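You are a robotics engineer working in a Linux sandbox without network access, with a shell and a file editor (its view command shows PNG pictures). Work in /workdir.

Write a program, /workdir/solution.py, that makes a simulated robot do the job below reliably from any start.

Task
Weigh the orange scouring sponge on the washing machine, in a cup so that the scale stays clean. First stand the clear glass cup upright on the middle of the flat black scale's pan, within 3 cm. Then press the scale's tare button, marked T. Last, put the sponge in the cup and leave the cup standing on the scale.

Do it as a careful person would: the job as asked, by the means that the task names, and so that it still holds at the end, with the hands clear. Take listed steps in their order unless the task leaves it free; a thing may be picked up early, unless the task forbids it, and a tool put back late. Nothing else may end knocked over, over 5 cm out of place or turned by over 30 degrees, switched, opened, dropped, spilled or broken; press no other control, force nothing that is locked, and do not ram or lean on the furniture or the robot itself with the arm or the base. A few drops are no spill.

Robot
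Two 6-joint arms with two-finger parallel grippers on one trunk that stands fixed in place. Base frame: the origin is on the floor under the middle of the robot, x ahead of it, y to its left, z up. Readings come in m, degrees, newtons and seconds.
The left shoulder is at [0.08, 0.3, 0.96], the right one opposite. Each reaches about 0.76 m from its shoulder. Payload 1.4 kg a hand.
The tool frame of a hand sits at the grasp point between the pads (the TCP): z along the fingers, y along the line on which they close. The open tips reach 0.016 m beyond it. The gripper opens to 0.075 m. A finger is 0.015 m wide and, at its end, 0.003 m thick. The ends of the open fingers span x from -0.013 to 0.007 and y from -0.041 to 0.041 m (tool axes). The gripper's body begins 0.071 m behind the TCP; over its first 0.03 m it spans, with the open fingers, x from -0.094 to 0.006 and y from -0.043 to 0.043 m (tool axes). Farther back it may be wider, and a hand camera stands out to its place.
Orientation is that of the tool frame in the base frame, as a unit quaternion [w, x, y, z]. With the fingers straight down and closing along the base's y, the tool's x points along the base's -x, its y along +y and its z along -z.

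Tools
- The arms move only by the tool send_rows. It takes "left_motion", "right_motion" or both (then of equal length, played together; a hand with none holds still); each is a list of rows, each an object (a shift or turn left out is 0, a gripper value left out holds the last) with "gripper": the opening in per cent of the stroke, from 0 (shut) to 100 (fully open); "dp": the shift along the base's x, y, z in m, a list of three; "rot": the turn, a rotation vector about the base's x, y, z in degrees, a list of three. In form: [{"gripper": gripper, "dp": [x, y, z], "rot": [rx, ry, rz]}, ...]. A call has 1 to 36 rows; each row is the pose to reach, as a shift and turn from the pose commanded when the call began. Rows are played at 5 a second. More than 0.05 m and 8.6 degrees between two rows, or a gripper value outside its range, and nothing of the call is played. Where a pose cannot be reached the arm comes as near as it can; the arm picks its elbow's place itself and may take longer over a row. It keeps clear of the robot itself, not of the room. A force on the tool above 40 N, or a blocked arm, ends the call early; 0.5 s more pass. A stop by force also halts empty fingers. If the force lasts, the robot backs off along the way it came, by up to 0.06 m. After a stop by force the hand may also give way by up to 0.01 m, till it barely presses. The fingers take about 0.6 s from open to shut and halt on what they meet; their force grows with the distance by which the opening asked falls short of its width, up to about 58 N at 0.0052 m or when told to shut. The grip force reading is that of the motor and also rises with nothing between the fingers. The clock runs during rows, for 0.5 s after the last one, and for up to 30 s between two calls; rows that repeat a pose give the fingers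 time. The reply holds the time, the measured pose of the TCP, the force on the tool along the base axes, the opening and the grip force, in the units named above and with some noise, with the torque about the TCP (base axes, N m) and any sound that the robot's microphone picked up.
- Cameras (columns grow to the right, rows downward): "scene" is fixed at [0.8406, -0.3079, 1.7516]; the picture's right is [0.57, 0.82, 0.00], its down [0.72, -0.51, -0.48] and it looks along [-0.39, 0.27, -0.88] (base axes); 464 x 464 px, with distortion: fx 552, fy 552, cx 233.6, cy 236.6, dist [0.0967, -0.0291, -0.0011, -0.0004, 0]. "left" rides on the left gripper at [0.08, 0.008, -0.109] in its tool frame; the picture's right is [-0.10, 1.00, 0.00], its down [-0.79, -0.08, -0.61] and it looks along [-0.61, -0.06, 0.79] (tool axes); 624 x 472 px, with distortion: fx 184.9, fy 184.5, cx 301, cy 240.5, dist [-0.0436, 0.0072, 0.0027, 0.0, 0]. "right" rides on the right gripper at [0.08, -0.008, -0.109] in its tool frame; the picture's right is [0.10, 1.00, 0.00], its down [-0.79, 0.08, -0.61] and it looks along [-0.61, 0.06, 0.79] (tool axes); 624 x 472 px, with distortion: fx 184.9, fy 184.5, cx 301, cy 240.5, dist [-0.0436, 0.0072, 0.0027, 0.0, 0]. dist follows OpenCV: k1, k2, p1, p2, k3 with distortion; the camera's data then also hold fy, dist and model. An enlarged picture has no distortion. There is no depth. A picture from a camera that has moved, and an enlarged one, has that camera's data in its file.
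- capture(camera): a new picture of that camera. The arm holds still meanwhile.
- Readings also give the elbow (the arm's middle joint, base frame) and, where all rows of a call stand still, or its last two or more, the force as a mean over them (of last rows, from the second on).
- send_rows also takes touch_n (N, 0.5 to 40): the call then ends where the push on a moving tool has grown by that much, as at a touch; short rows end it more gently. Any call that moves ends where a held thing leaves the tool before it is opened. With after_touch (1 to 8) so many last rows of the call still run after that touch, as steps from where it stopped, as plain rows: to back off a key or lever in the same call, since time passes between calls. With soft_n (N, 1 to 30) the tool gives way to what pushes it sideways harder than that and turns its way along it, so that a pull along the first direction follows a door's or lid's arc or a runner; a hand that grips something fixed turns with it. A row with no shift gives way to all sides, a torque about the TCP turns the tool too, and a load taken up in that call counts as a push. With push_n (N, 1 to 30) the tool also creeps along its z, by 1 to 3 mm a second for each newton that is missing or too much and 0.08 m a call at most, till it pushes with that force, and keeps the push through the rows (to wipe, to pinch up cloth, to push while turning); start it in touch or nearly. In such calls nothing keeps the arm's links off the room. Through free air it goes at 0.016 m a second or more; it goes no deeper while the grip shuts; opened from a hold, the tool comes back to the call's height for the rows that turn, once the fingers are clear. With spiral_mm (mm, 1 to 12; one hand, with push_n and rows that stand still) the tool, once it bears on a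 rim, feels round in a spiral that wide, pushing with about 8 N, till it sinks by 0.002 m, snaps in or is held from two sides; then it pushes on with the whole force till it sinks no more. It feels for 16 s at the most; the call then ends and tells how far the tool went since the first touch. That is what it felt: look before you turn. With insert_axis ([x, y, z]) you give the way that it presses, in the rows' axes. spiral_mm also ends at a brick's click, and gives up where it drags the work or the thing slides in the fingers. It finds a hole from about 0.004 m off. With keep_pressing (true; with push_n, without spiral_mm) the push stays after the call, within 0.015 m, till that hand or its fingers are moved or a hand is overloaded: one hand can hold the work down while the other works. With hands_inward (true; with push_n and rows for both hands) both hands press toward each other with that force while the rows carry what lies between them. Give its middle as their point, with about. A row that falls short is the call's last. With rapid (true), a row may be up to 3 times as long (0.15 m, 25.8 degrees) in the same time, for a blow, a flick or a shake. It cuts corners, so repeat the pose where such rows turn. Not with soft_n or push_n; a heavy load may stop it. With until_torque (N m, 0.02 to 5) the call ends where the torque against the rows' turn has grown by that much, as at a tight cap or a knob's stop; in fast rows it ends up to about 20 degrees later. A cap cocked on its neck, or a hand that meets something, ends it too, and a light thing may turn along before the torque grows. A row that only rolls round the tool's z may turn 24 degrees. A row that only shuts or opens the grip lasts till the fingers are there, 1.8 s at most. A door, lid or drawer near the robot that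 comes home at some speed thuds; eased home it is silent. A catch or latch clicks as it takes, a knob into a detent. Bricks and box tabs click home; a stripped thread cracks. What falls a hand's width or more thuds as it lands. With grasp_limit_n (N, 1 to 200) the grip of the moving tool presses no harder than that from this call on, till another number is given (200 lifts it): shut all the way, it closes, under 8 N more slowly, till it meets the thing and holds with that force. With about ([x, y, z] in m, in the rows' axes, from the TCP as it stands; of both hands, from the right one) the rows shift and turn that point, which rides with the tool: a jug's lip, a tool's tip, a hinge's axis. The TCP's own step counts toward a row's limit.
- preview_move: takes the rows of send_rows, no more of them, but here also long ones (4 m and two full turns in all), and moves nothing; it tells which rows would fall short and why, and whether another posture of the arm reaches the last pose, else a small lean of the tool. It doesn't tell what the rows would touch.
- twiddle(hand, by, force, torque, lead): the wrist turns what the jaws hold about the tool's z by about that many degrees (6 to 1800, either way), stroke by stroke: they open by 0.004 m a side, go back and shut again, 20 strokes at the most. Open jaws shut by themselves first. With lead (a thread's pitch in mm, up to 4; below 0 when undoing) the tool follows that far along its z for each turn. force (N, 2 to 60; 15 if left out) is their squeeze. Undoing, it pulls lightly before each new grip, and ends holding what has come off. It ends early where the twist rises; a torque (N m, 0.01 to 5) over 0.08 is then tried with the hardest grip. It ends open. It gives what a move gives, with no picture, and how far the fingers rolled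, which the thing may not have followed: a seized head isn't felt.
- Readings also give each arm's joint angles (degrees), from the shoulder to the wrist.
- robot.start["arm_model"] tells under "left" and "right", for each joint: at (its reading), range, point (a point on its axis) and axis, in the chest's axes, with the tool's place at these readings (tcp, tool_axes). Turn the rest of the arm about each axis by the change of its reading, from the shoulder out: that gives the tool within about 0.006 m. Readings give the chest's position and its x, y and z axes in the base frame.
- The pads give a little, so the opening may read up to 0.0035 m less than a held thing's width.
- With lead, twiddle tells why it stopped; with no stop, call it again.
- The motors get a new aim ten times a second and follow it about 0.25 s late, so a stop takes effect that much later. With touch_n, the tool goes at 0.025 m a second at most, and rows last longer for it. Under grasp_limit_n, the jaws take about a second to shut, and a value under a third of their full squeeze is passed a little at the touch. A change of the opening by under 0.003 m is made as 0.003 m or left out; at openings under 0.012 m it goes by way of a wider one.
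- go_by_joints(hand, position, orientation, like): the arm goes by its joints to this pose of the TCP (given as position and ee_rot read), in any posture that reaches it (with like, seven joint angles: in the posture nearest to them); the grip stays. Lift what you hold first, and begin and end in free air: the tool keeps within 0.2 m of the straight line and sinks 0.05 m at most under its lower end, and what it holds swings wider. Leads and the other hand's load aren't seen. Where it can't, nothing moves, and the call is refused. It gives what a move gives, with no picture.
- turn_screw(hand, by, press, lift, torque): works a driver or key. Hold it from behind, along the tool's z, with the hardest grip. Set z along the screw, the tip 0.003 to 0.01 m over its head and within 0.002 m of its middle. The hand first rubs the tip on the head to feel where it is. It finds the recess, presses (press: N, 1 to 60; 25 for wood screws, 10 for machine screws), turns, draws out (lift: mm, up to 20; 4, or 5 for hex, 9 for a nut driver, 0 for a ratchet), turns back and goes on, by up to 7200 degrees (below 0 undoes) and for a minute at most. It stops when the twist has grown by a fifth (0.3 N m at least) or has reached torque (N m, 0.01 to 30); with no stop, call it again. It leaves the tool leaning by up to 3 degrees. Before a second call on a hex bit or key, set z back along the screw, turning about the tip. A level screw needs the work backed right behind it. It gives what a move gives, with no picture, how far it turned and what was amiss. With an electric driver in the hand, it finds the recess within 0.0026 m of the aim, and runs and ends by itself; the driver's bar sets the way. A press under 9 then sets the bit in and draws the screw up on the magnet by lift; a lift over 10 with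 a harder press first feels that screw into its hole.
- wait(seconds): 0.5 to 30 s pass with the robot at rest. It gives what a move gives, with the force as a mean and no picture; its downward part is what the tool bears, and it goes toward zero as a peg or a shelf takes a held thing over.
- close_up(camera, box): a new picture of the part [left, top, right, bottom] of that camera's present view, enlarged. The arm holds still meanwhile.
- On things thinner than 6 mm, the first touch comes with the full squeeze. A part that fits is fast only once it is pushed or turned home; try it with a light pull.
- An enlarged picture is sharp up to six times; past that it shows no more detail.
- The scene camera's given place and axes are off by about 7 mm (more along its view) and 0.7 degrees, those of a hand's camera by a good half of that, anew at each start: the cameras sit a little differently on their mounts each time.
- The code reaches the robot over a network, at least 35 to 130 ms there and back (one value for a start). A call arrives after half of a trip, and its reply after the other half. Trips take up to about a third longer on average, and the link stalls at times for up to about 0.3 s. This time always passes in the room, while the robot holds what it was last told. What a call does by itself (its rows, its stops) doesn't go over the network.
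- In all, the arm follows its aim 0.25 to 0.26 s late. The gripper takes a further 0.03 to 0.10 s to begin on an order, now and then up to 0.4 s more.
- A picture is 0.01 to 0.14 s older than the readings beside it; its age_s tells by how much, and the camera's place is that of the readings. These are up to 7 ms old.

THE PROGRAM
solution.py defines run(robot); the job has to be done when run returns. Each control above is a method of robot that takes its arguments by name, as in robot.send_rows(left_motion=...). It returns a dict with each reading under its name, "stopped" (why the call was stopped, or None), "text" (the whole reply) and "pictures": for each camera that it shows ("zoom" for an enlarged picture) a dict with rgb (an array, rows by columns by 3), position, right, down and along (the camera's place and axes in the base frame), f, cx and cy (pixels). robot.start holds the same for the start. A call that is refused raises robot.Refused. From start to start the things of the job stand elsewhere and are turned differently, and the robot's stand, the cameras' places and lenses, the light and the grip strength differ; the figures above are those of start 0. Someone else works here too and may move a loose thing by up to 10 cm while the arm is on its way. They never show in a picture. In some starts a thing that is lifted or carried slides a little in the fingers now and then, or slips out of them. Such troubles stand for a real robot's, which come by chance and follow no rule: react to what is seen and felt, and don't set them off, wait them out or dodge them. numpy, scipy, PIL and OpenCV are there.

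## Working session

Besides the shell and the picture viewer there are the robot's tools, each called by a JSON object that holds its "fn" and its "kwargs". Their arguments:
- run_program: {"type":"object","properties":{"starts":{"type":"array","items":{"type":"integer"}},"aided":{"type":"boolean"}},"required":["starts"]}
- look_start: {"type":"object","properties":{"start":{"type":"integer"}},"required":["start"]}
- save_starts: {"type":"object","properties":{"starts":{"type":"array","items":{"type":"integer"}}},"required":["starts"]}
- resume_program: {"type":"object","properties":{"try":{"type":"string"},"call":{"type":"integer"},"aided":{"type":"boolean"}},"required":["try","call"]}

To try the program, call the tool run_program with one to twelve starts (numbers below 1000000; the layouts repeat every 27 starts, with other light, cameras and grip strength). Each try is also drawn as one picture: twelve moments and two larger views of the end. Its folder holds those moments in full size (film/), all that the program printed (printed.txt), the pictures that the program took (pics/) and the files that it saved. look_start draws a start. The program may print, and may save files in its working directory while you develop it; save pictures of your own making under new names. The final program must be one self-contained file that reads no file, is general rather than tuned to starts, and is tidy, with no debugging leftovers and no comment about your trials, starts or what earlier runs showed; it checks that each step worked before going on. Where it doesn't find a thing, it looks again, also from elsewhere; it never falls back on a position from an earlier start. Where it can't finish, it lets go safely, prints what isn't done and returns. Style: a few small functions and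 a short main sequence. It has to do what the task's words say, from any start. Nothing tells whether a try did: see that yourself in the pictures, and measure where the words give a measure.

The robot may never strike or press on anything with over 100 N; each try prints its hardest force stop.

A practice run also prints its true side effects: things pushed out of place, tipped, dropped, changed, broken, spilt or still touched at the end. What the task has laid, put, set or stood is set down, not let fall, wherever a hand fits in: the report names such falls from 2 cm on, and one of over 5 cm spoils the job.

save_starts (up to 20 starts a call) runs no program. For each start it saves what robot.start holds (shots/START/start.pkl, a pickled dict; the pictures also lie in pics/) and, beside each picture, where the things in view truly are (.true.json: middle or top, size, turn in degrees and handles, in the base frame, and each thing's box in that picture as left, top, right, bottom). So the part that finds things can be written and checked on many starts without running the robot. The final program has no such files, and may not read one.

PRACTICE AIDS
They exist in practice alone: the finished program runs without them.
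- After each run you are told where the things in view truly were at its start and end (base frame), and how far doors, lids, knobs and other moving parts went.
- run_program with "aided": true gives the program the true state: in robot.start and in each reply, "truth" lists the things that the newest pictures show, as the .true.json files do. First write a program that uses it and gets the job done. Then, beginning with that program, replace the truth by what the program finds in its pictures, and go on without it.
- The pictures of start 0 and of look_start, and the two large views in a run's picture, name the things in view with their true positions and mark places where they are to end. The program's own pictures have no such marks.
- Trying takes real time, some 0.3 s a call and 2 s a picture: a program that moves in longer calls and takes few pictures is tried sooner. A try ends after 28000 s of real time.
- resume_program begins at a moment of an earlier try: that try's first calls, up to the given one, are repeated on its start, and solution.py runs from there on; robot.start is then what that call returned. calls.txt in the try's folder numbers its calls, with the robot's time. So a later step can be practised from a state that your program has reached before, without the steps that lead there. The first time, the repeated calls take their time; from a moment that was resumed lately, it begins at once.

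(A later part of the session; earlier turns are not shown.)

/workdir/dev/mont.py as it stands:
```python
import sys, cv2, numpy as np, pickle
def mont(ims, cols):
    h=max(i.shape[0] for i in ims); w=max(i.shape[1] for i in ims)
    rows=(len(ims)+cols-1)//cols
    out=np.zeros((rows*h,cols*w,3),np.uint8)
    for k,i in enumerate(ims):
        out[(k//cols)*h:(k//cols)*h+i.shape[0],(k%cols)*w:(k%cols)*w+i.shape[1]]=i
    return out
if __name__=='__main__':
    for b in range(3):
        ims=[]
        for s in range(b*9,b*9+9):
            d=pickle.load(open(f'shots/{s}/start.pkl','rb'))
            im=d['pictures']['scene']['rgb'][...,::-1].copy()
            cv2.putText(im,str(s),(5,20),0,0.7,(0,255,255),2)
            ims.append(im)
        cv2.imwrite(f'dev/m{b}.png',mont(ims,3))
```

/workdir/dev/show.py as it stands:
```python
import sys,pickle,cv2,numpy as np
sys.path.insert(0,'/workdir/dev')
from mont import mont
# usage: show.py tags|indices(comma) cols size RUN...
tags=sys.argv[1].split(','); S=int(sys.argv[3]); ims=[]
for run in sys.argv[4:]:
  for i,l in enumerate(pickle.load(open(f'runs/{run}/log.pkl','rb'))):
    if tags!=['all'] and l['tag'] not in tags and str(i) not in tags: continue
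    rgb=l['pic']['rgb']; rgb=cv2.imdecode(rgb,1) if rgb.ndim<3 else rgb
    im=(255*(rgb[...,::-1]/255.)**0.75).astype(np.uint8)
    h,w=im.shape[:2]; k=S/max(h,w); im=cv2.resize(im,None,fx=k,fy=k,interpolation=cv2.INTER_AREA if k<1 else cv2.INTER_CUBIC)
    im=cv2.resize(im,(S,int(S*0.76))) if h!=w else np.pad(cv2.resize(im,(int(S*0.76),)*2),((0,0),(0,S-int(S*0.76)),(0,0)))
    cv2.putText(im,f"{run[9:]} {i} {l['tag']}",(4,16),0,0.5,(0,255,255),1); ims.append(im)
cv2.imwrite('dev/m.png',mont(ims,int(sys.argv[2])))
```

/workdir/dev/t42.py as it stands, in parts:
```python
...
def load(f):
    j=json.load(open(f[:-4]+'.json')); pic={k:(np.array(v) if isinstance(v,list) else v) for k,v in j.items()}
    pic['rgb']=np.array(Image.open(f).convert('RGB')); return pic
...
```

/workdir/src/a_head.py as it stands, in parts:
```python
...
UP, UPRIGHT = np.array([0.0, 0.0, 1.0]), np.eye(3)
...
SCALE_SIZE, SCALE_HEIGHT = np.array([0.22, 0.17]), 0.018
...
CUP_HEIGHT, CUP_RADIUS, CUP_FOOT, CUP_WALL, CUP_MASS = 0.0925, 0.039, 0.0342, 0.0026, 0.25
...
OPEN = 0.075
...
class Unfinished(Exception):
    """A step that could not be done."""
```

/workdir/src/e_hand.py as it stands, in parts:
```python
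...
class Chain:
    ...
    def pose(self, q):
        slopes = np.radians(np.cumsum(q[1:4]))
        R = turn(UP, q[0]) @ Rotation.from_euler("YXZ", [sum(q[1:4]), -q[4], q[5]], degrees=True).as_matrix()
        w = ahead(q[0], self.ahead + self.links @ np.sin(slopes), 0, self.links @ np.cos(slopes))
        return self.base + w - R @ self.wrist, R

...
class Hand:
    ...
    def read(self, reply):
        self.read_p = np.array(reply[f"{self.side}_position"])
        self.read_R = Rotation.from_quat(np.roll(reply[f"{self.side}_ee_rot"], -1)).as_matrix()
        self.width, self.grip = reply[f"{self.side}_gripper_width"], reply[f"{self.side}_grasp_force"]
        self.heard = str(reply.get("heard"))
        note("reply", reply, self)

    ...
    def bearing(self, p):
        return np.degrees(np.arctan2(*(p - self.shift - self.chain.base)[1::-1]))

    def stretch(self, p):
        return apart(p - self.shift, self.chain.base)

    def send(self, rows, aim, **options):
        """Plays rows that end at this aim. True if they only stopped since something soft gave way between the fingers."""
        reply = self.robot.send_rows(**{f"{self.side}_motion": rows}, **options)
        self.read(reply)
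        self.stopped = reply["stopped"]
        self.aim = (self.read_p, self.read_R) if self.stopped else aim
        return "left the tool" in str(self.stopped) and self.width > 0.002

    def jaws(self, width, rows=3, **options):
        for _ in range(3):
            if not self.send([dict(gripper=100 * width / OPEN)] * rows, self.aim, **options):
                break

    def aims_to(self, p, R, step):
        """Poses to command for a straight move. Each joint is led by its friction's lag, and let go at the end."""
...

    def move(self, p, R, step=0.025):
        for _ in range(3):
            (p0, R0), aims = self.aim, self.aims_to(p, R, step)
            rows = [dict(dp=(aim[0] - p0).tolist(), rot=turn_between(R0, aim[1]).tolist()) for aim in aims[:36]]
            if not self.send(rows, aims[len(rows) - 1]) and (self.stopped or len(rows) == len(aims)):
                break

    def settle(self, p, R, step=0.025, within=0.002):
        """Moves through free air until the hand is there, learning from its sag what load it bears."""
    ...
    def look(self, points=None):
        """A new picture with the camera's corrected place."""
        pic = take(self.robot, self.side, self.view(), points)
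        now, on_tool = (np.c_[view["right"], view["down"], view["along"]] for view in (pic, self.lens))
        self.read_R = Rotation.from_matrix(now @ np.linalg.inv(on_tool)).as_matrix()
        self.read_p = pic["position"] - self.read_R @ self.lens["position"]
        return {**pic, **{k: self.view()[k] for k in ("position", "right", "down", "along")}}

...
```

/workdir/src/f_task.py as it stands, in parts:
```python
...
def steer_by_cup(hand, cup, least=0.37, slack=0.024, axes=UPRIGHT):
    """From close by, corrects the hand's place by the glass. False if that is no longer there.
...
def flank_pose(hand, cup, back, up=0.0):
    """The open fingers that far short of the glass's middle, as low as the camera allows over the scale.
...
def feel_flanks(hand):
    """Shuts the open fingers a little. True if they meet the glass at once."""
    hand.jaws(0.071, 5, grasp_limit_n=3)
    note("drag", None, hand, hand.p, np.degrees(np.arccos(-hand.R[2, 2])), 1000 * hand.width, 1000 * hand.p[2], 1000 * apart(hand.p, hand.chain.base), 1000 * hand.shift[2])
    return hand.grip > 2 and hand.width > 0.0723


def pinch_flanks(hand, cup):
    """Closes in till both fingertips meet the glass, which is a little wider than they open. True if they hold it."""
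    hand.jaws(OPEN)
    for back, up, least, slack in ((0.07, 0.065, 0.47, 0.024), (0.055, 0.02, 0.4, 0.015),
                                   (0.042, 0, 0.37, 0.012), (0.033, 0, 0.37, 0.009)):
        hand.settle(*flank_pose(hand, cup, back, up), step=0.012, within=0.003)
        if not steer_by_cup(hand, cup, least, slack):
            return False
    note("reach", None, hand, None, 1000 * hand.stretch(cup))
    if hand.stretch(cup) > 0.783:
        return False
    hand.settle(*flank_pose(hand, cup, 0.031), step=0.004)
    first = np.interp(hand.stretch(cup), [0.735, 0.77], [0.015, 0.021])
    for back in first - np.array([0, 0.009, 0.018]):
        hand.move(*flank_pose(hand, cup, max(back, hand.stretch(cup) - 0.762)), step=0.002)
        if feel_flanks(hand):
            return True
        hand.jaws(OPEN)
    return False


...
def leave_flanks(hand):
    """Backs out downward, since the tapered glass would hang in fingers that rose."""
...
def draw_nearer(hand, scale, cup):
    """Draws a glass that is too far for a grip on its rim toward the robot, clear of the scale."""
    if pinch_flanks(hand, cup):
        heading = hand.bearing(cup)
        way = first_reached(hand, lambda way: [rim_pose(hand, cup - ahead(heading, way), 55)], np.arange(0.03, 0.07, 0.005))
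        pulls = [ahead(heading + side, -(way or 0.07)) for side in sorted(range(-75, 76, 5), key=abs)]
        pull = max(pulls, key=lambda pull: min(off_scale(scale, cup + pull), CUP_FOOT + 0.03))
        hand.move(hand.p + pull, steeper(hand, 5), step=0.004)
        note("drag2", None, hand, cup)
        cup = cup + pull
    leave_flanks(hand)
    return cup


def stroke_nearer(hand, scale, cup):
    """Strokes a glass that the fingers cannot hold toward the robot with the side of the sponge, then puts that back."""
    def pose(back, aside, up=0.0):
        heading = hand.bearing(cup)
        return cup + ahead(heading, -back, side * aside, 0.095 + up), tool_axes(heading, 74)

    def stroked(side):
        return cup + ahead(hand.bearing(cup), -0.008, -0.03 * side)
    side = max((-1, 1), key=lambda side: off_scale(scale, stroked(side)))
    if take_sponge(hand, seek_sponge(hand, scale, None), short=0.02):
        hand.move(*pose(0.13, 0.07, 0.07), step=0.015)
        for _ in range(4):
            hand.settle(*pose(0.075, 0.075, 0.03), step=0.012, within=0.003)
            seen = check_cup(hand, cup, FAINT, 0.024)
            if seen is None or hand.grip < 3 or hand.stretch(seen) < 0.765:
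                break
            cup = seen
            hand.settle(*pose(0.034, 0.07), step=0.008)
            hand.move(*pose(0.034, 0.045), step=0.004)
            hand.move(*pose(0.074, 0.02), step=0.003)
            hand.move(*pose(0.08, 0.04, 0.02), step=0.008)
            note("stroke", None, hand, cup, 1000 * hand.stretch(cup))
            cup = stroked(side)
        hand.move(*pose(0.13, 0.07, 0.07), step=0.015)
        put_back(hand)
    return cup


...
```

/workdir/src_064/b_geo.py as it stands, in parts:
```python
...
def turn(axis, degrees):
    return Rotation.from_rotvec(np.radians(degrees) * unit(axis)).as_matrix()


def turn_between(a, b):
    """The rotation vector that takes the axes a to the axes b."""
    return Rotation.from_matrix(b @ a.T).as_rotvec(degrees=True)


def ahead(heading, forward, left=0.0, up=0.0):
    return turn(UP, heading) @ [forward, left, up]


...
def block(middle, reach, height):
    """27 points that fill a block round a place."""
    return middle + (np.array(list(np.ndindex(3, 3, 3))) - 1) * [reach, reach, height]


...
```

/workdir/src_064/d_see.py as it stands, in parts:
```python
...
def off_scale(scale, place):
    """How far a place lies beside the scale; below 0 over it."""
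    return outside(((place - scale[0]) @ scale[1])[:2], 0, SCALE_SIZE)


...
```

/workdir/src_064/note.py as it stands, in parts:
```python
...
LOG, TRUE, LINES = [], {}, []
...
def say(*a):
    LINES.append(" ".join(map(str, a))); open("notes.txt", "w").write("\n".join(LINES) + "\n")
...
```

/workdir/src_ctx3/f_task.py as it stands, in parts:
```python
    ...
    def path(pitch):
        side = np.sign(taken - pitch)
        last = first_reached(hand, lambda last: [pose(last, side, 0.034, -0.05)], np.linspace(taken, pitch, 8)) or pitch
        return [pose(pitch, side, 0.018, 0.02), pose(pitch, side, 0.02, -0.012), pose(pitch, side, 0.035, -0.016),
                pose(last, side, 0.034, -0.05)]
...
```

{"fn": "run_program", "kwargs": {"starts": [81,52], "aided": true}}

```text
start 81: the program ran to its end; ended at 74 s after 61 calls; force stops 0; side effects: none; picture: runs/070_start81/film.png
truly, at the start (base frame, m): tumbler middle [0.768, -0.049, 0.896], turned -52.0 degrees; kitchen scale pan top [0.6, -0.147, 0.868], turned -135.0 degrees; kitchen scale tare button middle [0.487, -0.112, 0.869], slid to -0.0 (shut 0.0, open 0.002); scouring sponge middle [0.5, -0.255, 0.884]; tumbler top [0.768, -0.049, 0.862], turned -52.0 degrees; washing machine start button middle [0.288, -0.211, 0.776], slid to -0.0 (shut 0.0, open 0.004); hand soap bottle middle [0.461, -0.359, 0.922], turned -135.0 degrees; soap basket middle [0.5, -0.257, 0.88], turned -123.0 degrees; hand soap pump middle [0.448, -0.372, 1.025], slid to -0.0 (shut 0.0, open 0.013); washing powder box middle [0.527, -0.416, 0.956], turned -135.0 degrees; kitchen scale middle [0.587, -0.134, 0.859], turned -135.0 degrees; washing machine programme dial middle [0.463, -0.031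, 0.768], turned to 0.0 degrees (shut 0.0, open 300.0); rag box middle [0.693, -0.46, 0.951], turned -135.0 degrees; detergent drawer middle [0.644, 0.068, 0.767], slid to -0.0 (shut 0.0, open 0.13)
truly, at the end (base frame, m): tumbler middle [0.782, -0.045, 0.896], turned -48.0 degrees; kitchen scale pan top [0.6, -0.147, 0.868], turned -135.0 degrees; kitchen scale tare button middle [0.487, -0.112, 0.869], slid to -0.0 (shut 0.0, open 0.002); scouring sponge middle [0.5, -0.255, 0.884]; tumbler top [0.782, -0.045, 0.862], turned -48.0 degrees; hand soap pump middle [0.448, -0.372, 1.025], slid to -0.0 (shut 0.0, open 0.013); hand soap bottle middle [0.461, -0.359, 0.922], turned -135.0 degrees; washing machine start button middle [0.288, -0.211, 0.776], slid to -0.0 (shut 0.0, open 0.004); soap basket middle [0.5, -0.257, 0.88], turned -123.0 degrees; washing powder box middle [0.527, -0.416, 0.956], turned -135.0 degrees; kitchen scale middle [0.587, -0.134, 0.859], turned -135.0 degrees; washing machine programme dial middle [0.463, -0.031, 0.768], turned to 0.0 degrees (shut 0.0, open 300.0); rag box middle [0.693, -0.46, 0.951], turned -135.0 degrees
truly, parts that move: kitchen scale tare button slides from 0 (shut) to 2 (open) mm: -0 at the start, -0 to -0 on the way, -0 at the end; washing machine start button slides from 0 (shut) to 4 (open) mm: -0 at the start, -0 to -0 on the way, -0 at the end; hand soap pump slides from 0 (shut) to 13 (open) mm: -0 at the start, -0 to -0 on the way, -0 at the end; washing machine programme dial turns from 0 (shut) to 300 (open) degrees: 0 at the start, 0 to 0 on the way, 0 at the end; detergent drawer slides from 0 (shut) to 130 (open) mm: -0 at the start, -0 to -0 on the way, -0 at the end
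Not done: stand the glass on the scale, press tare, put the sponge in the glass (test over).

start 52: the program ran to its end; ended at 57 s after 51 calls; force stops 0; side effects: none; picture: runs/070_start52/film.png
truly, at the start (base frame, m): tumbler middle [0.708, 0.021, 0.896], turned -53.0 degrees; kitchen scale pan top [0.6, -0.147, 0.868], turned -135.0 degrees; kitchen scale tare button middle [0.487, -0.112, 0.869], slid to -0.0 (shut 0.0, open 0.002); scouring sponge middle [0.5, -0.255, 0.884]; tumbler top [0.708, 0.021, 0.862], turned -53.0 degrees; washing machine start button middle [0.288, -0.211, 0.776], slid to -0.0 (shut 0.0, open 0.004); hand soap bottle middle [0.461, -0.359, 0.922], turned -135.0 degrees; soap basket middle [0.5, -0.257, 0.88], turned -123.0 degrees; hand soap pump middle [0.448, -0.372, 1.025], slid to -0.0 (shut 0.0, open 0.013); washing powder box middle [0.527, -0.416, 0.956], turned -135.0 degrees; kitchen scale middle [0.587, -0.134, 0.859], turned -135.0 degrees; washing machine programme dial middle [0.463, -0.031, 0.768], turned to 0.0 degrees (shut 0.0, open 300.0); rag box middle [0.693, -0.46, 0.951], turned -135.0 degrees; detergent drawer middle [0.644, 0.068, 0.767], slid to -0.0 (shut 0.0, open 0.13)
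truly, at the end (base frame, m): tumbler middle [0.718, 0.025, 0.896], turned -58.0 degrees; kitchen scale pan top [0.6, -0.147, 0.868], turned -135.0 degrees; kitchen scale tare button middle [0.487, -0.112, 0.869], slid to -0.0 (shut 0.0, open 0.002); scouring sponge middle [0.5, -0.255, 0.884]; tumbler top [0.718, 0.025, 0.862], turned -58.0 degrees; hand soap pump middle [0.448, -0.372, 1.025], slid to -0.0 (shut 0.0, open 0.013); hand soap bottle middle [0.461, -0.359, 0.922], turned -135.0 degrees; washing machine start button middle [0.288, -0.211, 0.776], slid to -0.0 (shut 0.0, open 0.004); soap basket middle [0.5, -0.257, 0.88], turned -123.0 degrees; washing powder box middle [0.527, -0.416, 0.956], turned -135.0 degrees; kitchen scale middle [0.587, -0.134, 0.859], turned -135.0 degrees; washing machine programme dial middle [0.463, -0.031, 0.768], turned to 0.0 degrees (shut 0.0, open 300.0)
truly, parts that move: kitchen scale tare button slides from 0 (shut) to 2 (open) mm: -0 at the start, -0 to -0 on the way, -0 at the end; washing machine start button slides from 0 (shut) to 4 (open) mm: -0 at the start, -0 to -0 on the way, -0 at the end; hand soap pump slides from 0 (shut) to 13 (open) mm: -0 at the start, -0 to -0 on the way, -0 at the end; washing machine programme dial turns from 0 (shut) to 300 (open) degrees: 0 at the start, 0 to 0 on the way, 0 at the end; detergent drawer slides from 0 (shut) to 130 (open) mm: -0 at the start, -0 to -0 on the way, -0 at the end
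Not done: stand the glass on the scale, press tare, put the sponge in the glass (test over).
```

```bash
cd /workdir && grep -h "hand-cup\|^mount" runs/070_start{81,52}/notes.txt; python3 dev/show.py step 4 470 070_start81
```

```text
mount H 0.92 -2.29 -2.25 3.11
    steered hand-cup [-33.2  -0.9  73.3] pitch 64.8 cup moved [0. 0. 0.] tilt 0 w 0.075 g 0.0
    031 hand-cup [-33.9  -0.9  63.7] pitch 64.1 cup moved [ 0.9 -0.3  0. ] tilt 0 w 0.075 g 0.0
    0.018 hand-cup [-17.2  -1.   71.6] pitch 70.2 cup moved [10.4 -0.6  0. ] tilt 0 w 0.075 g 0.0
    felt hand-cup [-19.4  -0.8  71.7] pitch 69.5 cup moved [ 9.5 -0.3  0. ] tilt 0 w 0.0728 g 4.4
    opened hand-cup [-18.6  -0.7  80.9] pitch 69.9 cup moved [ 9.5 -0.3  0. ] tilt 0 w 0.075 g 0.1
    0.009 hand-cup [-11.7  -1.1  77. ] pitch 72.4 cup moved [14.9 -0.1  0. ] tilt 0 w 0.075 g 0.1
    felt hand-cup [-11.4  -0.5  77.4] pitch 72.7 cup moved [14.9 -0.1  0. ] tilt 0 w 0.0746 g 6.7
    opened hand-cup [-11.6  -0.6  77.1] pitch 72.6 cup moved [14.9 -0.1  0. ] tilt 0 w 0.075 g 0.1
mount H 0.99 1.33 -0.68 2.66
    steered hand-cup [-32.8  -0.6  65.7] pitch 60.1 cup moved [0. 0. 0.] tilt 0 w 0.075 g 0.0
    031 hand-cup [-32.1  -0.   66.4] pitch 59.6 cup moved [0. 0. 0.] tilt 0 w 0.075 g 0.0
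    0.018 hand-cup [-16.9   0.1  67. ] pitch 60.4 cup moved [ 6.3 -0.9  0. ] tilt 0 w 0.075 g 0.3
    felt hand-cup [-16.6  -0.3  65.5] pitch 60.4 cup moved [ 8.5 -1.   0. ] tilt 0 w 0.0736 g 5.9
    opened hand-cup [-16.6  -0.6  65.4] pitch 60.4 cup moved [ 8.5 -1.   0. ] tilt 0 w 0.075 g 0.1
    0.009 hand-cup [-8.9 -0.1 64.5] pitch 60.8 cup moved [12.1 -0.5  0. ] tilt 0 w 0.075 g 0.0
    felt hand-cup [-10.8   0.1  64.9] pitch 60.2 cup moved [10.7 -1.   0. ] tilt 0 w 0.074 g 4.2
    opened hand-cup [-10.4   0.3  63.1] pitch 60.3 cup moved [10.7 -1.   0. ] tilt 0 w 0.075 g 0.0
```

View /workdir/dev/m.png

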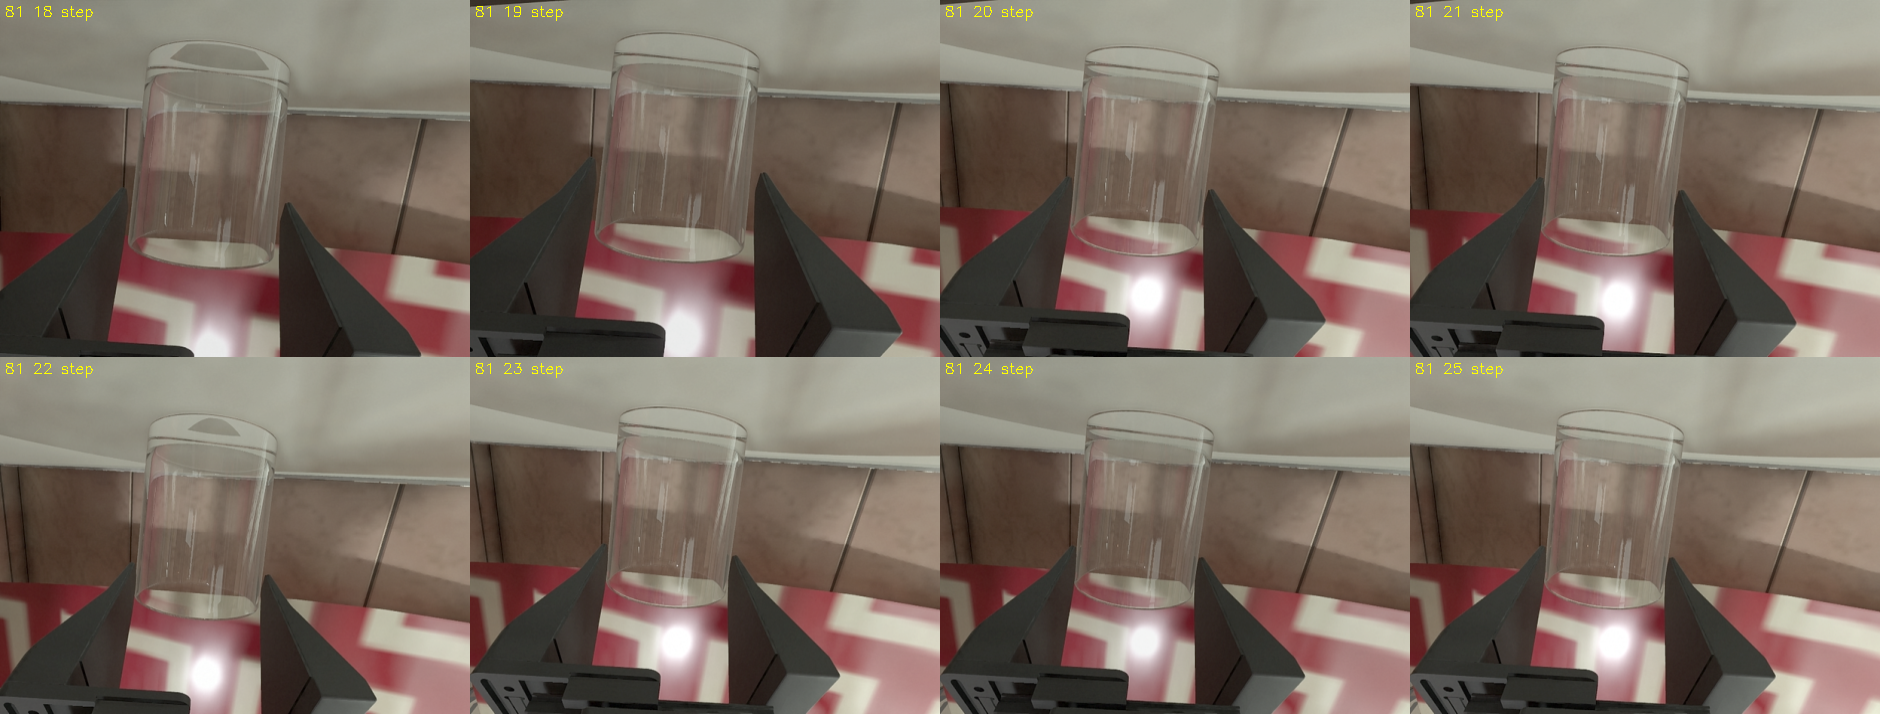

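```bash
cd /workdir; python3 - <<'E'
def rep(a,b):
    global s
    assert s.count(a)==1,(s.count(a),a); s=s.replace(a,b)
p='src/e_hand.py'; s=open(p).read()
rep('''    def move(self, p, R, step=0.025):
        for _ in range(3):
            (p0, R0), aims = self.aim, self.aims_to(p, R, step)
            rows = [dict(dp=(aim[0] - p0).tolist(), rot=turn_between(R0, aim[1]).tolist()) for aim in aims[:36]]
''','''    def move(self, p, R, step=0.025, width=None):
        """Moves straight to a pose. With a width, the fingers go to that as the hand arrives."""
        for _ in range(3):
            (p0, R0), aims = self.aim, self.aims_to(p, R, step)
            rows = [dict(dp=(aim[0] - p0).tolist(), rot=turn_between(R0, aim[1]).tolist()) for aim in aims[:36]]
            if width:
                rows[-4]["gripper"] = 100 * width / OPEN
''')
open(p,'w').write(s)
p='src/f_task.py'; s=open(p).read()
rep('''True if they hold it."""
    hand.jaws(OPEN)
''','''True if they hold it."""
    hand.jaws(OPEN, grasp_limit_n=3)
''')
rep("max(back, hand.stretch(cup) - 0.762)), step=0.002)","max(back, hand.stretch(cup) - 0.762)), step=0.002, width=0.071)")
open(p,'w').write(s)
E
cat > dev/e26.py <<'E'


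def tell(hand, cup, tag):
    pic = hand.look(block(cup + 0.06 * UP, 0.05, 0.05))
    t = TRUE["tumbler"]; c = np.array(t["centre"])
    if not hasattr(hand, "c0"): hand.c0 = c
    A = turn(UP, hand.bearing(cup))
    say("   ", tag, "hand-cup", np.round(1000 * A.T @ (hand.p - cup), 1), "pitch", round(np.degrees(np.arccos(-hand.R[2, 2])), 1), "cup moved", np.round(1000 * A.T @ (c - hand.c0), 1), "tilt", t["tilt"], "w", hand.width, "g", hand.grip)
    return c - hand.c0
def draw_nearer(hand, scale, cup):
    for trial, k in enumerate((3, 4, 5, 0)):
        hand.jaws(OPEN, grasp_limit_n=3)
        for back, up, least, slack in ((0.07, 0.065, 0.4, 0.024), (0.055, 0.02, 0.33, 0.015), (0.042, 0, 0.33, 0.012), (0.033, 0, 0.33, 0.009)):
            hand.settle(*flank_pose(hand, cup, back, up), step=0.012, within=0.003)
            if not steer_by_cup(hand, cup, least, slack):
                leave_flanks(hand); return cup
        hand.settle(*flank_pose(hand, cup, 0.031), step=0.004)
        hand.__dict__.pop("c0", 0); tell(hand, cup, f"k{k} 031")
        first = np.interp(hand.stretch(cup), [0.735, 0.77], [0.015, 0.021])
        p, R = flank_pose(hand, cup, first)
        (p0, R0), aims = hand.aim, hand.aims_to(p, R, 0.002)
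        rows = [dict(dp=(aim[0] - p0).tolist(), rot=turn_between(R0, aim[1]).tolist()) for aim in aims[:36]]
        if k: rows[-k]["gripper"] = 100 * 0.071 / OPEN
        hand.send(rows, aims[-1])
        tell(hand, cup, "moved")
        ok = feel_flanks(hand)
        moved = tell(hand, cup, "felt")
        hand.move(hand.p - moved, hand.R, step=0.004)
        tell(hand, cup, "back")
        leave_flanks(hand)
        cup = cup + tell(hand, cup, "left") * [1, 1, 0]
    raise Unfinished("test over")
E
bash mk.sh dbg dev/e26.py
```

```text
1167 solution.py
```

{"fn": "run_program", "kwargs": {"starts": [81,52,53], "aided": true}}

```text
start 81: the program ran to its end; ended at 207 s after 172 calls; force stops 0; side effects: none; picture: runs/071_start81/film.png
truly, at the start (base frame, m): tumbler middle [0.768, -0.049, 0.896], turned -52.0 degrees; kitchen scale pan top [0.6, -0.147, 0.868], turned -135.0 degrees; kitchen scale tare button middle [0.487, -0.112, 0.869], slid to -0.0 (shut 0.0, open 0.002); scouring sponge middle [0.5, -0.255, 0.884]; tumbler top [0.768, -0.049, 0.862], turned -52.0 degrees; washing machine start button middle [0.288, -0.211, 0.776], slid to -0.0 (shut 0.0, open 0.004); hand soap bottle middle [0.461, -0.359, 0.922], turned -135.0 degrees; soap basket middle [0.5, -0.257, 0.88], turned -123.0 degrees; hand soap pump middle [0.448, -0.372, 1.025], slid to -0.0 (shut 0.0, open 0.013); washing powder box middle [0.527, -0.416, 0.956], turned -135.0 degrees; kitchen scale middle [0.587, -0.134, 0.859], turned -135.0 degrees; washing machine programme dial middle [0.463, -0.031, 0.768], turned to 0.0 degrees (shut 0.0, open 300.0); rag box middle [0.693, -0.46, 0.951], turned -135.0 degrees; detergent drawer middle [0.644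, 0.068, 0.767], slid to -0.0 (shut 0.0, open 0.13)
truly, at the end (base frame, m): tumbler middle [0.776, 0.024, 0.896], turned -52.0 degrees; kitchen scale pan top [0.6, -0.147, 0.868], turned -135.0 degrees; kitchen scale tare button middle [0.487, -0.112, 0.869], slid to -0.0 (shut 0.0, open 0.002); scouring sponge middle [0.5, -0.255, 0.884]; tumbler top [0.776, 0.024, 0.862], turned -52.0 degrees; hand soap pump middle [0.448, -0.372, 1.025], slid to -0.0 (shut 0.0, open 0.013); hand soap bottle middle [0.461, -0.359, 0.922], turned -135.0 degrees; washing machine start button middle [0.288, -0.211, 0.776], slid to -0.0 (shut 0.0, open 0.004); soap basket middle [0.5, -0.257, 0.88], turned -123.0 degrees; washing powder box middle [0.527, -0.416, 0.956], turned -135.0 degrees; kitchen scale middle [0.587, -0.134, 0.859], turned -135.0 degrees; washing machine programme dial middle [0.463, -0.031, 0.768], turned to 0.0 degrees (shut 0.0, open 300.0); rag box middle [0.693, -0.46, 0.951], turned -135.0 degrees
truly, parts that move: kitchen scale tare button slides from 0 (shut) to 2 (open) mm: -0 at the start, -0 to -0 on the way, -0 at the end; washing machine start button slides from 0 (shut) to 4 (open) mm: -0 at the start, -0 to -0 on the way, -0 at the end; hand soap pump slides from 0 (shut) to 13 (open) mm: -0 at the start, -0 to -0 on the way, -0 at the end; washing machine programme dial turns from 0 (shut) to 300 (open) degrees: 0 at the start, 0 to 0 on the way, 0 at the end; detergent drawer slides from 0 (shut) to 130 (open) mm: -0 at the start, -0 to -0 on the way, -0 at the end
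Not done: stand the glass on the scale, press tare, put the sponge in the glass (test over).

start 52: the program ran to its end; ended at 165 s after 112 calls; force stops 0; side effects: none; picture: runs/071_start52/film.png
truly, at the start (base frame, m): tumbler middle [0.708, 0.021, 0.896], turned -53.0 degrees; kitchen scale pan top [0.6, -0.147, 0.868], turned -135.0 degrees; kitchen scale tare button middle [0.487, -0.112, 0.869], slid to -0.0 (shut 0.0, open 0.002); scouring sponge middle [0.5, -0.255, 0.884]; tumbler top [0.708, 0.021, 0.862], turned -53.0 degrees; washing machine start button middle [0.288, -0.211, 0.776], slid to -0.0 (shut 0.0, open 0.004); hand soap bottle middle [0.461, -0.359, 0.922], turned -135.0 degrees; soap basket middle [0.5, -0.257, 0.88], turned -123.0 degrees; hand soap pump middle [0.448, -0.372, 1.025], slid to -0.0 (shut 0.0, open 0.013); washing powder box middle [0.527, -0.416, 0.956], turned -135.0 degrees; kitchen scale middle [0.587, -0.134, 0.859], turned -135.0 degrees; washing machine programme dial middle [0.463, -0.031, 0.768], turned to 0.0 degrees (shut 0.0, open 300.0); rag box middle [0.693, -0.46, 0.951], turned -135.0 degrees; detergent drawer middle [0.644, 0.068, 0.767], slid to -0.0 (shut 0.0, open 0.13)
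truly, at the end (base frame, m): tumbler middle [0.604, -0.148, 0.914], turned -80.0 degrees; kitchen scale pan top [0.6, -0.147, 0.868], turned -135.0 degrees; kitchen scale tare button middle [0.487, -0.112, 0.869], slid to -0.0 (shut 0.0, open 0.002); scouring sponge middle [0.604, -0.147, 0.923]; tumbler top [0.604, -0.148, 0.88], turned -80.0 degrees; hand soap pump middle [0.448, -0.372, 1.025], slid to -0.0 (shut 0.0, open 0.013); hand soap bottle middle [0.461, -0.359, 0.922], turned -135.0 degrees; washing machine start button middle [0.288, -0.211, 0.776], slid to -0.0 (shut 0.0, open 0.004); soap basket middle [0.5, -0.257, 0.88], turned -123.0 degrees; washing powder box middle [0.527, -0.416, 0.956], turned -135.0 degrees; kitchen scale middle [0.587, -0.134, 0.859], turned -135.0 degrees; washing machine programme dial middle [0.463, -0.031, 0.768], turned to 0.0 degrees (shut 0.0, open 300.0)
truly, parts that move: kitchen scale tare button slides from 0 (shut) to 2 (open) mm: -0 at the start, -0 to 2 on the way, -0 at the end; washing machine start button slides from 0 (shut) to 4 (open) mm: -0 at the start, -0 to -0 on the way, -0 at the end; hand soap pump slides from 0 (shut) to 13 (open) mm: -0 at the start, -0 to -0 on the way, -0 at the end; washing machine programme dial turns from 0 (shut) to 300 (open) degrees: 0 at the start, 0 to 0 on the way, 0 at the end; detergent drawer slides from 0 (shut) to 130 (open) mm: -0 at the start, -0 to -0 on the way, -0 at the end; washing machine door turns from 0 (shut) to 92 (open) degrees: -0 at the start, -0 to -0 on the way, -0 at the end
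Done: the sponge is in the glass on the tared scale.

start 53: the program ran to its end; ended at 190 s after 164 calls; force stops 0; side effects: none; picture: runs/071_start53/film.png
truly, at the start (base frame, m): tumbler middle [0.78, -0.04, 0.896], turned 105.0 degrees; kitchen scale pan top [0.6, -0.147, 0.868], turned -135.0 degrees; kitchen scale tare button middle [0.487, -0.112, 0.869], slid to -0.0 (shut 0.0, open 0.002); scouring sponge middle [0.5, -0.255, 0.884]; tumbler top [0.78, -0.04, 0.862], turned 105.0 degrees; hand soap bottle middle [0.461, -0.359, 0.922], turned -135.0 degrees; soap basket middle [0.5, -0.257, 0.88], turned -123.0 degrees; hand soap pump middle [0.448, -0.372, 1.025], slid to -0.0 (shut 0.0, open 0.013); washing powder box middle [0.527, -0.416, 0.956], turned -135.0 degrees; kitchen scale middle [0.587, -0.134, 0.859], turned -135.0 degrees; washing machine programme dial middle [0.463, -0.031, 0.768], turned to 0.0 degrees (shut 0.0, open 300.0); rag box middle [0.693, -0.46, 0.951], turned -135.0 degrees; detergent drawer middle [0.644, 0.068, 0.767], slid to -0.0 (shut 0.0, open 0.13)
truly, at the end (base frame, m): tumbler middle [0.799, -0.034, 0.896], turned 108.0 degrees; kitchen scale pan top [0.6, -0.147, 0.868], turned -135.0 degrees; kitchen scale tare button middle [0.487, -0.112, 0.869], slid to -0.0 (shut 0.0, open 0.002); scouring sponge middle [0.5, -0.255, 0.884]; tumbler top [0.799, -0.034, 0.862], turned 108.0 degrees; hand soap pump middle [0.448, -0.372, 1.025], slid to -0.0 (shut 0.0, open 0.013); hand soap bottle middle [0.461, -0.359, 0.922], turned -135.0 degrees; washing machine start button middle [0.288, -0.211, 0.776], slid to -0.0 (shut 0.0, open 0.004); soap basket middle [0.5, -0.257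, 0.88], turned -123.0 degrees; washing powder box middle [0.527, -0.416, 0.956], turned -135.0 degrees; kitchen scale middle [0.587, -0.134, 0.859], turned -135.0 degrees; washing machine programme dial middle [0.463, -0.031, 0.768], turned to 0.0 degrees (shut 0.0, open 300.0)
truly, parts that move: kitchen scale tare button slides from 0 (shut) to 2 (open) mm: -0 at the start, -0 to -0 on the way, -0 at the end; hand soap pump slides from 0 (shut) to 13 (open) mm: -0 at the start, -0 to -0 on the way, -0 at the end; washing machine programme dial turns from 0 (shut) to 300 (open) degrees: 0 at the start, 0 to 0 on the way, 0 at the end; detergent drawer slides from 0 (shut) to 130 (open) mm: -0 at the start, -0 to -0 on the way, -0 at the end; washing machine start button slides from 0 (shut) to 4 (open) mm: -0 at the start, -0 to -0 on the way, -0 at the end
Not done: stand the glass on the scale, press tare, put the sponge in the glass (test over).
```

```bash
cd /workdir && for s in 81 52 53; do echo == $s; grep -h "hand-cup\|  !" runs/071_start$s/notes.txt | sed 's/hand-cup//; s/cup moved/c/; s/pitch/p/; s/  */ /g' | cut -c1-100 | grep -v "left the\|click"; done
```

```text
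== 81
 k3 031 [-31. -0.6 66.3] p 61.9 c [0. 0. 0.] tilt 0 w 0.075 g 0.1
 moved [-16.3 -0.2 69.3] p 66.7 c [16.6 0. 0. ] tilt 0 w 0.0709 g 0.0
 felt [-16.3 -0.2 69.3] p 66.7 c [16.6 0. 0. ] tilt 0 w 0.0709 g 0.1
 back [-32. -0.6 71.8] p 67.5 c [16.6 0. 0. ] tilt 0 w 0.0709 g 0.0
 left [-70.4 -1.8 123.9] p 63.2 c [16.6 0. 0. ] tilt 0 w 0.075 g 0.1
 k4 031 [-31.3 -0.4 75. ] p 67.2 c [0. 0. 0.] tilt 0 w 0.075 g 0.1
 moved [-19.4 0. 76.2] p 71.6 c [12.5 0.8 0. ] tilt 0 w 0.0709 g 0.1
 felt [-19.4 0. 76.4] p 71.6 c [12.5 0.8 0. ] tilt 0 w 0.0709 g 0.1
 back [-31.7 -1.4 73.2] p 71.6 c [12.5 0.8 0. ] tilt 0 w 0.0709 g 0.0
 left [-77.6 0. 99.4] p 63.5 c [12.5 0.8 0. ] tilt 0 w 0.075 g 0.1
 k5 031 [-31.7 -0.4 79.6] p 71.2 c [0. 0. 0.] tilt 0 w 0.075 g 0.0
 moved [-22.4 -0.6 83.6] p 75.1 c [ 9.8 -0.2 0. ] tilt 0 w 0.0709 g 0.0
 felt [-22.4 -0.5 83.8] p 75.2 c [ 9.8 -0.2 0. ] tilt 0 w 0.0709 g 0.1
 back [-31.5 -0.5 84.6] p 75.4 c [ 9.8 -0.2 0. ] tilt 0 w 0.0709 g 0.0
 left [-77.7 -1.3 113.2] p 67.6 c [ 9.8 -0.2 0. ] tilt 0 w 0.075 g 0.1
 k0 031 [-38.6 0.5 88.4] p 73.6 c [0. 0. 0.] tilt 0 w 0.075 g 0.1
 moved [-31.8 0.1 85. ] p 76.0 c [0. 0. 0.] tilt 0 w 0.075 g 0.0
 felt [-31.2 0.1 87. ] p 77.0 c [6.7 0.2 0. ] tilt 0 w 0.0692 g 0.0
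 back [-38.5 0.4 88.8] p 77.6 c [6.7 0.2 0. ] tilt 0 w 0.0692 g 0.1
 left [-84.1 0. 119.8] p 70.0 c [6.7 0.2 0. ] tilt 0 w 0.075 g 0.0
== 52
== 53
 k3 031 [-31.1 1.2 83.1] p 70.4 c [0. 0. 0.] tilt 0 w 0.075 g 0.1
 moved [-25. -0.4 75. ] p 72.6 c [2.2 0.2 0. ] tilt 0 w 0.0748 g 5.9
 felt [-25. -0.4 75. ] p 72.6 c [2.2 0.2 0. ] tilt 0 w 0.0748 g 6.0
 back [-28.3 -2.2 73.6] p 72.4 c [ 0.9 -0.4 0. ] tilt 0 w 0.0748 g 5.6
 left [-74.7 -6.1 109.7] p 65.6 c [ 0.9 -0.4 0. ] tilt 0 w 0.075 g 0.1
 k4 031 [-31.6 -0.8 80.2] p 70.5 c [0. 0. 0.] tilt 0 w 0.075 g 0.1
 moved [-23.1 -0.9 76.7] p 73.4 c [ 3.2 -0.1 0. ] tilt 0 w 0.0748 g 6.2
 felt [-23.2 -1. 76.8] p 73.5 c [ 3.2 -0.1 0. ] tilt 0 w 0.0748 g 6.4
 back [-28.1 -3.2 75.2] p 72.8 c [ 0.9 -0.4 0. ] tilt 0 w 0.0746 g 5.9
 left [-74.4 -4.9 111.1] p 66.3 c [1.3 0.6 0. ] tilt 0 w 0.075 g 0.1
 k5 031 [-31. 1.3 81.4] p 71.1 c [0. 0. 0.] tilt 0 w 0.075 g 0.0
 moved [-26.1 0.1 75.5] p 72.8 c [0. 0. 0.] tilt 0 w 0.0739 g 5.4
 felt [-26.2 0.1 75. ] p 72.8 c [0. 0. 0.] tilt 0 w 0.0739 g 5.7
 back [-27.3 0.2 74.7] p 72.7 c [0. 0. 0.] tilt 1 w 0.0739 g 5.6
 left [-69.8 -3.1 123.7] p 67.3 c [0. 0. 0.] tilt 0 w 0.075 g 0.1
 k0 031 [-30.2 0.3 82.5] p 71.7 c [0. 0. 0.] tilt 0 w 0.075 g 0.0
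 moved [-20.2 0.2 89.5] p 75.9 c [7.6 0.3 0. ] tilt 0 w 0.075 g 0.0
 felt [-20.4 -0.2 90.2] p 76.0 c [15.2 0.6 0. ] tilt 0 w 0.0711 g 0.0
 back [-34.8 -2.9 89.6] p 76.3 c [15.2 0.6 0. ] tilt 0 w 0.0711 g 0.1
 left [-76.3 -2.6 141.7] p 71.8 c [15.2 0.6 0. ] tilt 0 w 0.075 g 0.2
```

```bash
cd /workdir; cat > dev/t43.py <<'E'
import glob,pickle,numpy as np,os
rows=[]
for d in sorted(glob.glob('/workdir/runs/0[3-6]*_start*')):
    if not os.path.exists(d+'/notes.txt') or not os.path.exists(d+'/log.pkl') or int(d.split('/')[-1][:3])<33: continue
    L=[l.split() for l in open(d+'/notes.txt')]
    if not any(w[0]=='drag' for w in L): continue
    G=[g for g in pickle.load(open(d+'/log.pkl','rb')) if g['tag']=='cup']
    k=-1; first=True
    for i,w in enumerate(L):
        if w[0]=='cup': k+=1; first=True
        if w[0]=='drag' and first and len(w)>7:
            first=False
            try: p,wd=float(w[2]),float(w[3])
            except: continue
            t=G[k]['truth'].get('tumbler')
            if t is None or 'p' not in G[k]: continue
            c=np.array(t['centre']); r=np.hypot(c[0]-.06,c[1]+.3); head=np.degrees(np.arctan2(c[1]+.3,c[0]-.06))
            back=np.linalg.norm((G[k]['place']-G[k]['p'])[:2])
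            if back>.04 or r>.773 or p<59: continue
            rows.append((d.split('/')[-1],round(r*1000),round(p),wd,round(t['yaw']-head,1)))
for r in rows: print(*r)
a=np.array([r[4] for r in rows]); y=np.array([r[3]>73.7 for r in rows],float)
for N in (6,8,10,12,14,16,18,20,24,32):
    X=np.c_[np.ones(len(a)),np.cos(np.radians(N*a)),np.sin(np.radians(N*a))]; b=np.linalg.lstsq(X,y,rcond=None)[0]
    print(N,np.round(b,2),round(1-np.var(y-X@b)/np.var(y),2))
E
python3 dev/t43.py
```

```text
033_start26 766 72 0.02 85.1
033_start26 762 72 0.02 86.6
033_start26 760 70 0.02 86.9
034_start0 751 68 74.3 -71.5
034_start18 705 60 73.9 -200.4
034_start25 722 60 73.9 -83.5
034_start26 766 73 74.7 85.1
034_start26 733 61 72.7 85.2
035_start22 708 60 73.7 116.2
035_start26 741 63 72.0 88.2
035_start5 712 60 73.2 40.5
035_start9 710 60 73.8 -75.5
037_start37 721 60 74.3 71.9
044_start44 769 74 74.6 -36.6
044_start44 717 60 73.6 -43.2
044_start45 767 76 74.5 -193.7
044_start53 766 74 74.1 85.1
044_start54 751 69 72.9 -71.4
044_start54 758 72 74.7 -76.8
044_start54 703 60 74.7 -83.3
046_start211 708 60 74.5 116.2
051_start214 723 60 72.4 -79.4
051_start215 766 71 74.9 85.1
051_start216 751 67 74.5 -71.5
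051_start221 712 60 74.1 40.5
054_start48 770 75 73.8 30.7
054_start48 709 60 74.5 30.1
061_start10 752 70 74.5 6.8
061_start118 761 74 74.5 15.2
061_start145 758 72 74.2 11.9
061_start37 768 77 74.0 17.1
061_start64 756 70 72.4 12.3
061_start91 756 72 73.3 9.3
065_start314 769 74 74.9 -36.6
067_start321 728 60 71.9 -154.9
069_start118 756 73 73.9 39.2
069_start118 708 60 74.5 34.9
069_start314 769 74 74.9 -36.6
069_start314 737 65 74.7 -36.6
069_start32 712 60 74.8 40.5
069_start52 723 60 72.8 -79.4
069_start80 766 72 74.6 85.1
069_start81 751 69 71.2 -71.5
069_start81 772 77 72.1 -75.5
069_start81 747 68 74.1 -161.1
6 [ 0.63 -0.06  0.01] 0.0
8 [ 0.65 -0.08 -0.04] 0.01
10 [ 0.64  0.08 -0.  ] 0.02
12 [ 0.65 -0.    0.05] 0.0
14 [ 0.66 -0.05 -0.13] 0.04
16 [ 0.64 -0.15  0.05] 0.05
18 [ 0.66  0.09 -0.07] 0.03
20 [0.65 0.18 0.1 ] 0.08
24 [ 0.69 -0.14  0.17] 0.08
32 [ 0.59 -0.22  0.01] 0.08
```

```bash
cd /workdir; python3 - <<'E'
def rep(a,b):
    global s
    assert s.count(a)==1,(s.count(a),a); s=s.replace(a,b)
p='src/e_hand.py'; s=open(p).read()
rep('''    def move(self, p, R, step=0.025, width=None):
        """Moves straight to a pose. With a width, the fingers go to that as the hand arrives."""
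''','''    def move(self, p, R, step=0.025):
''')
rep('''            if width:
                rows[-4]["gripper"] = 100 * width / OPEN
''','')
open(p,'w').write(s)
p='src/f_task.py'; s=open(p).read()
rep("    hand.jaws(OPEN, grasp_limit_n=3)\n","    hand.jaws(OPEN)\n")
rep(", step=0.002, width=0.071)",", step=0.002)")
rep('''def draw_nearer(hand, scale, cup):
    """Draws a glass that is too far for a grip on its rim toward the robot, clear of the scale."""
''','''def room_at(scale, place):
    """How far the glass could slide from a place before it met the scale or the machine's edge in front of the scale."""
    return min(off_scale(scale, place) - CUP_FOOT, ((place - scale[0]) @ scale[1])[0] + SCALE_SIZE[0] / 2 + 0.015)


def draw_nearer(hand, scale, cup):
    """Draws a glass that is too far for a grip on its rim toward the robot."""
''')
rep("min(off_scale(scale, cup + pull), CUP_FOOT + 0.03))","min(room_at(scale, cup + pull), 0.03))")
rep('''    def stroked(side):
        return cup + ahead(hand.bearing(cup), -0.008, -0.03 * side)
    side = max((-1, 1), key=lambda side: off_scale(scale, stroked(side)))
''','''    def stroked(side, times=1):
        return cup + times * ahead(hand.bearing(cup), -0.008, -0.03 * side)
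    side = max((-1, 1), key=lambda side: room_at(scale, stroked(side, 3)))
''')
rep('''            cup = seen
            hand.settle(*pose(0.034, 0.07), step=0.008)
''','''            cup = seen
            if room_at(scale, stroked(side)) < min(room_at(scale, cup), 0.03):
                break
            hand.settle(*pose(0.034, 0.07), step=0.008)
''')
open(p,'w').write(s)
E
cat > dev/e27.py <<'E'


_draw = draw_nearer
def draw_nearer(hand, scale, cup):
    if not hasattr(hand, "did"):
        hand.did = True
        real = hand.stretch
        hand.stretch = lambda p: real(p) + 0.02
        cup = stroke_nearer(hand, scale, cup)
        hand.stretch = real
        return cup
    return _draw(hand, scale, cup)
E
bash mk.sh dbg dev/e27.py
```

```text
1151 solution.py
```

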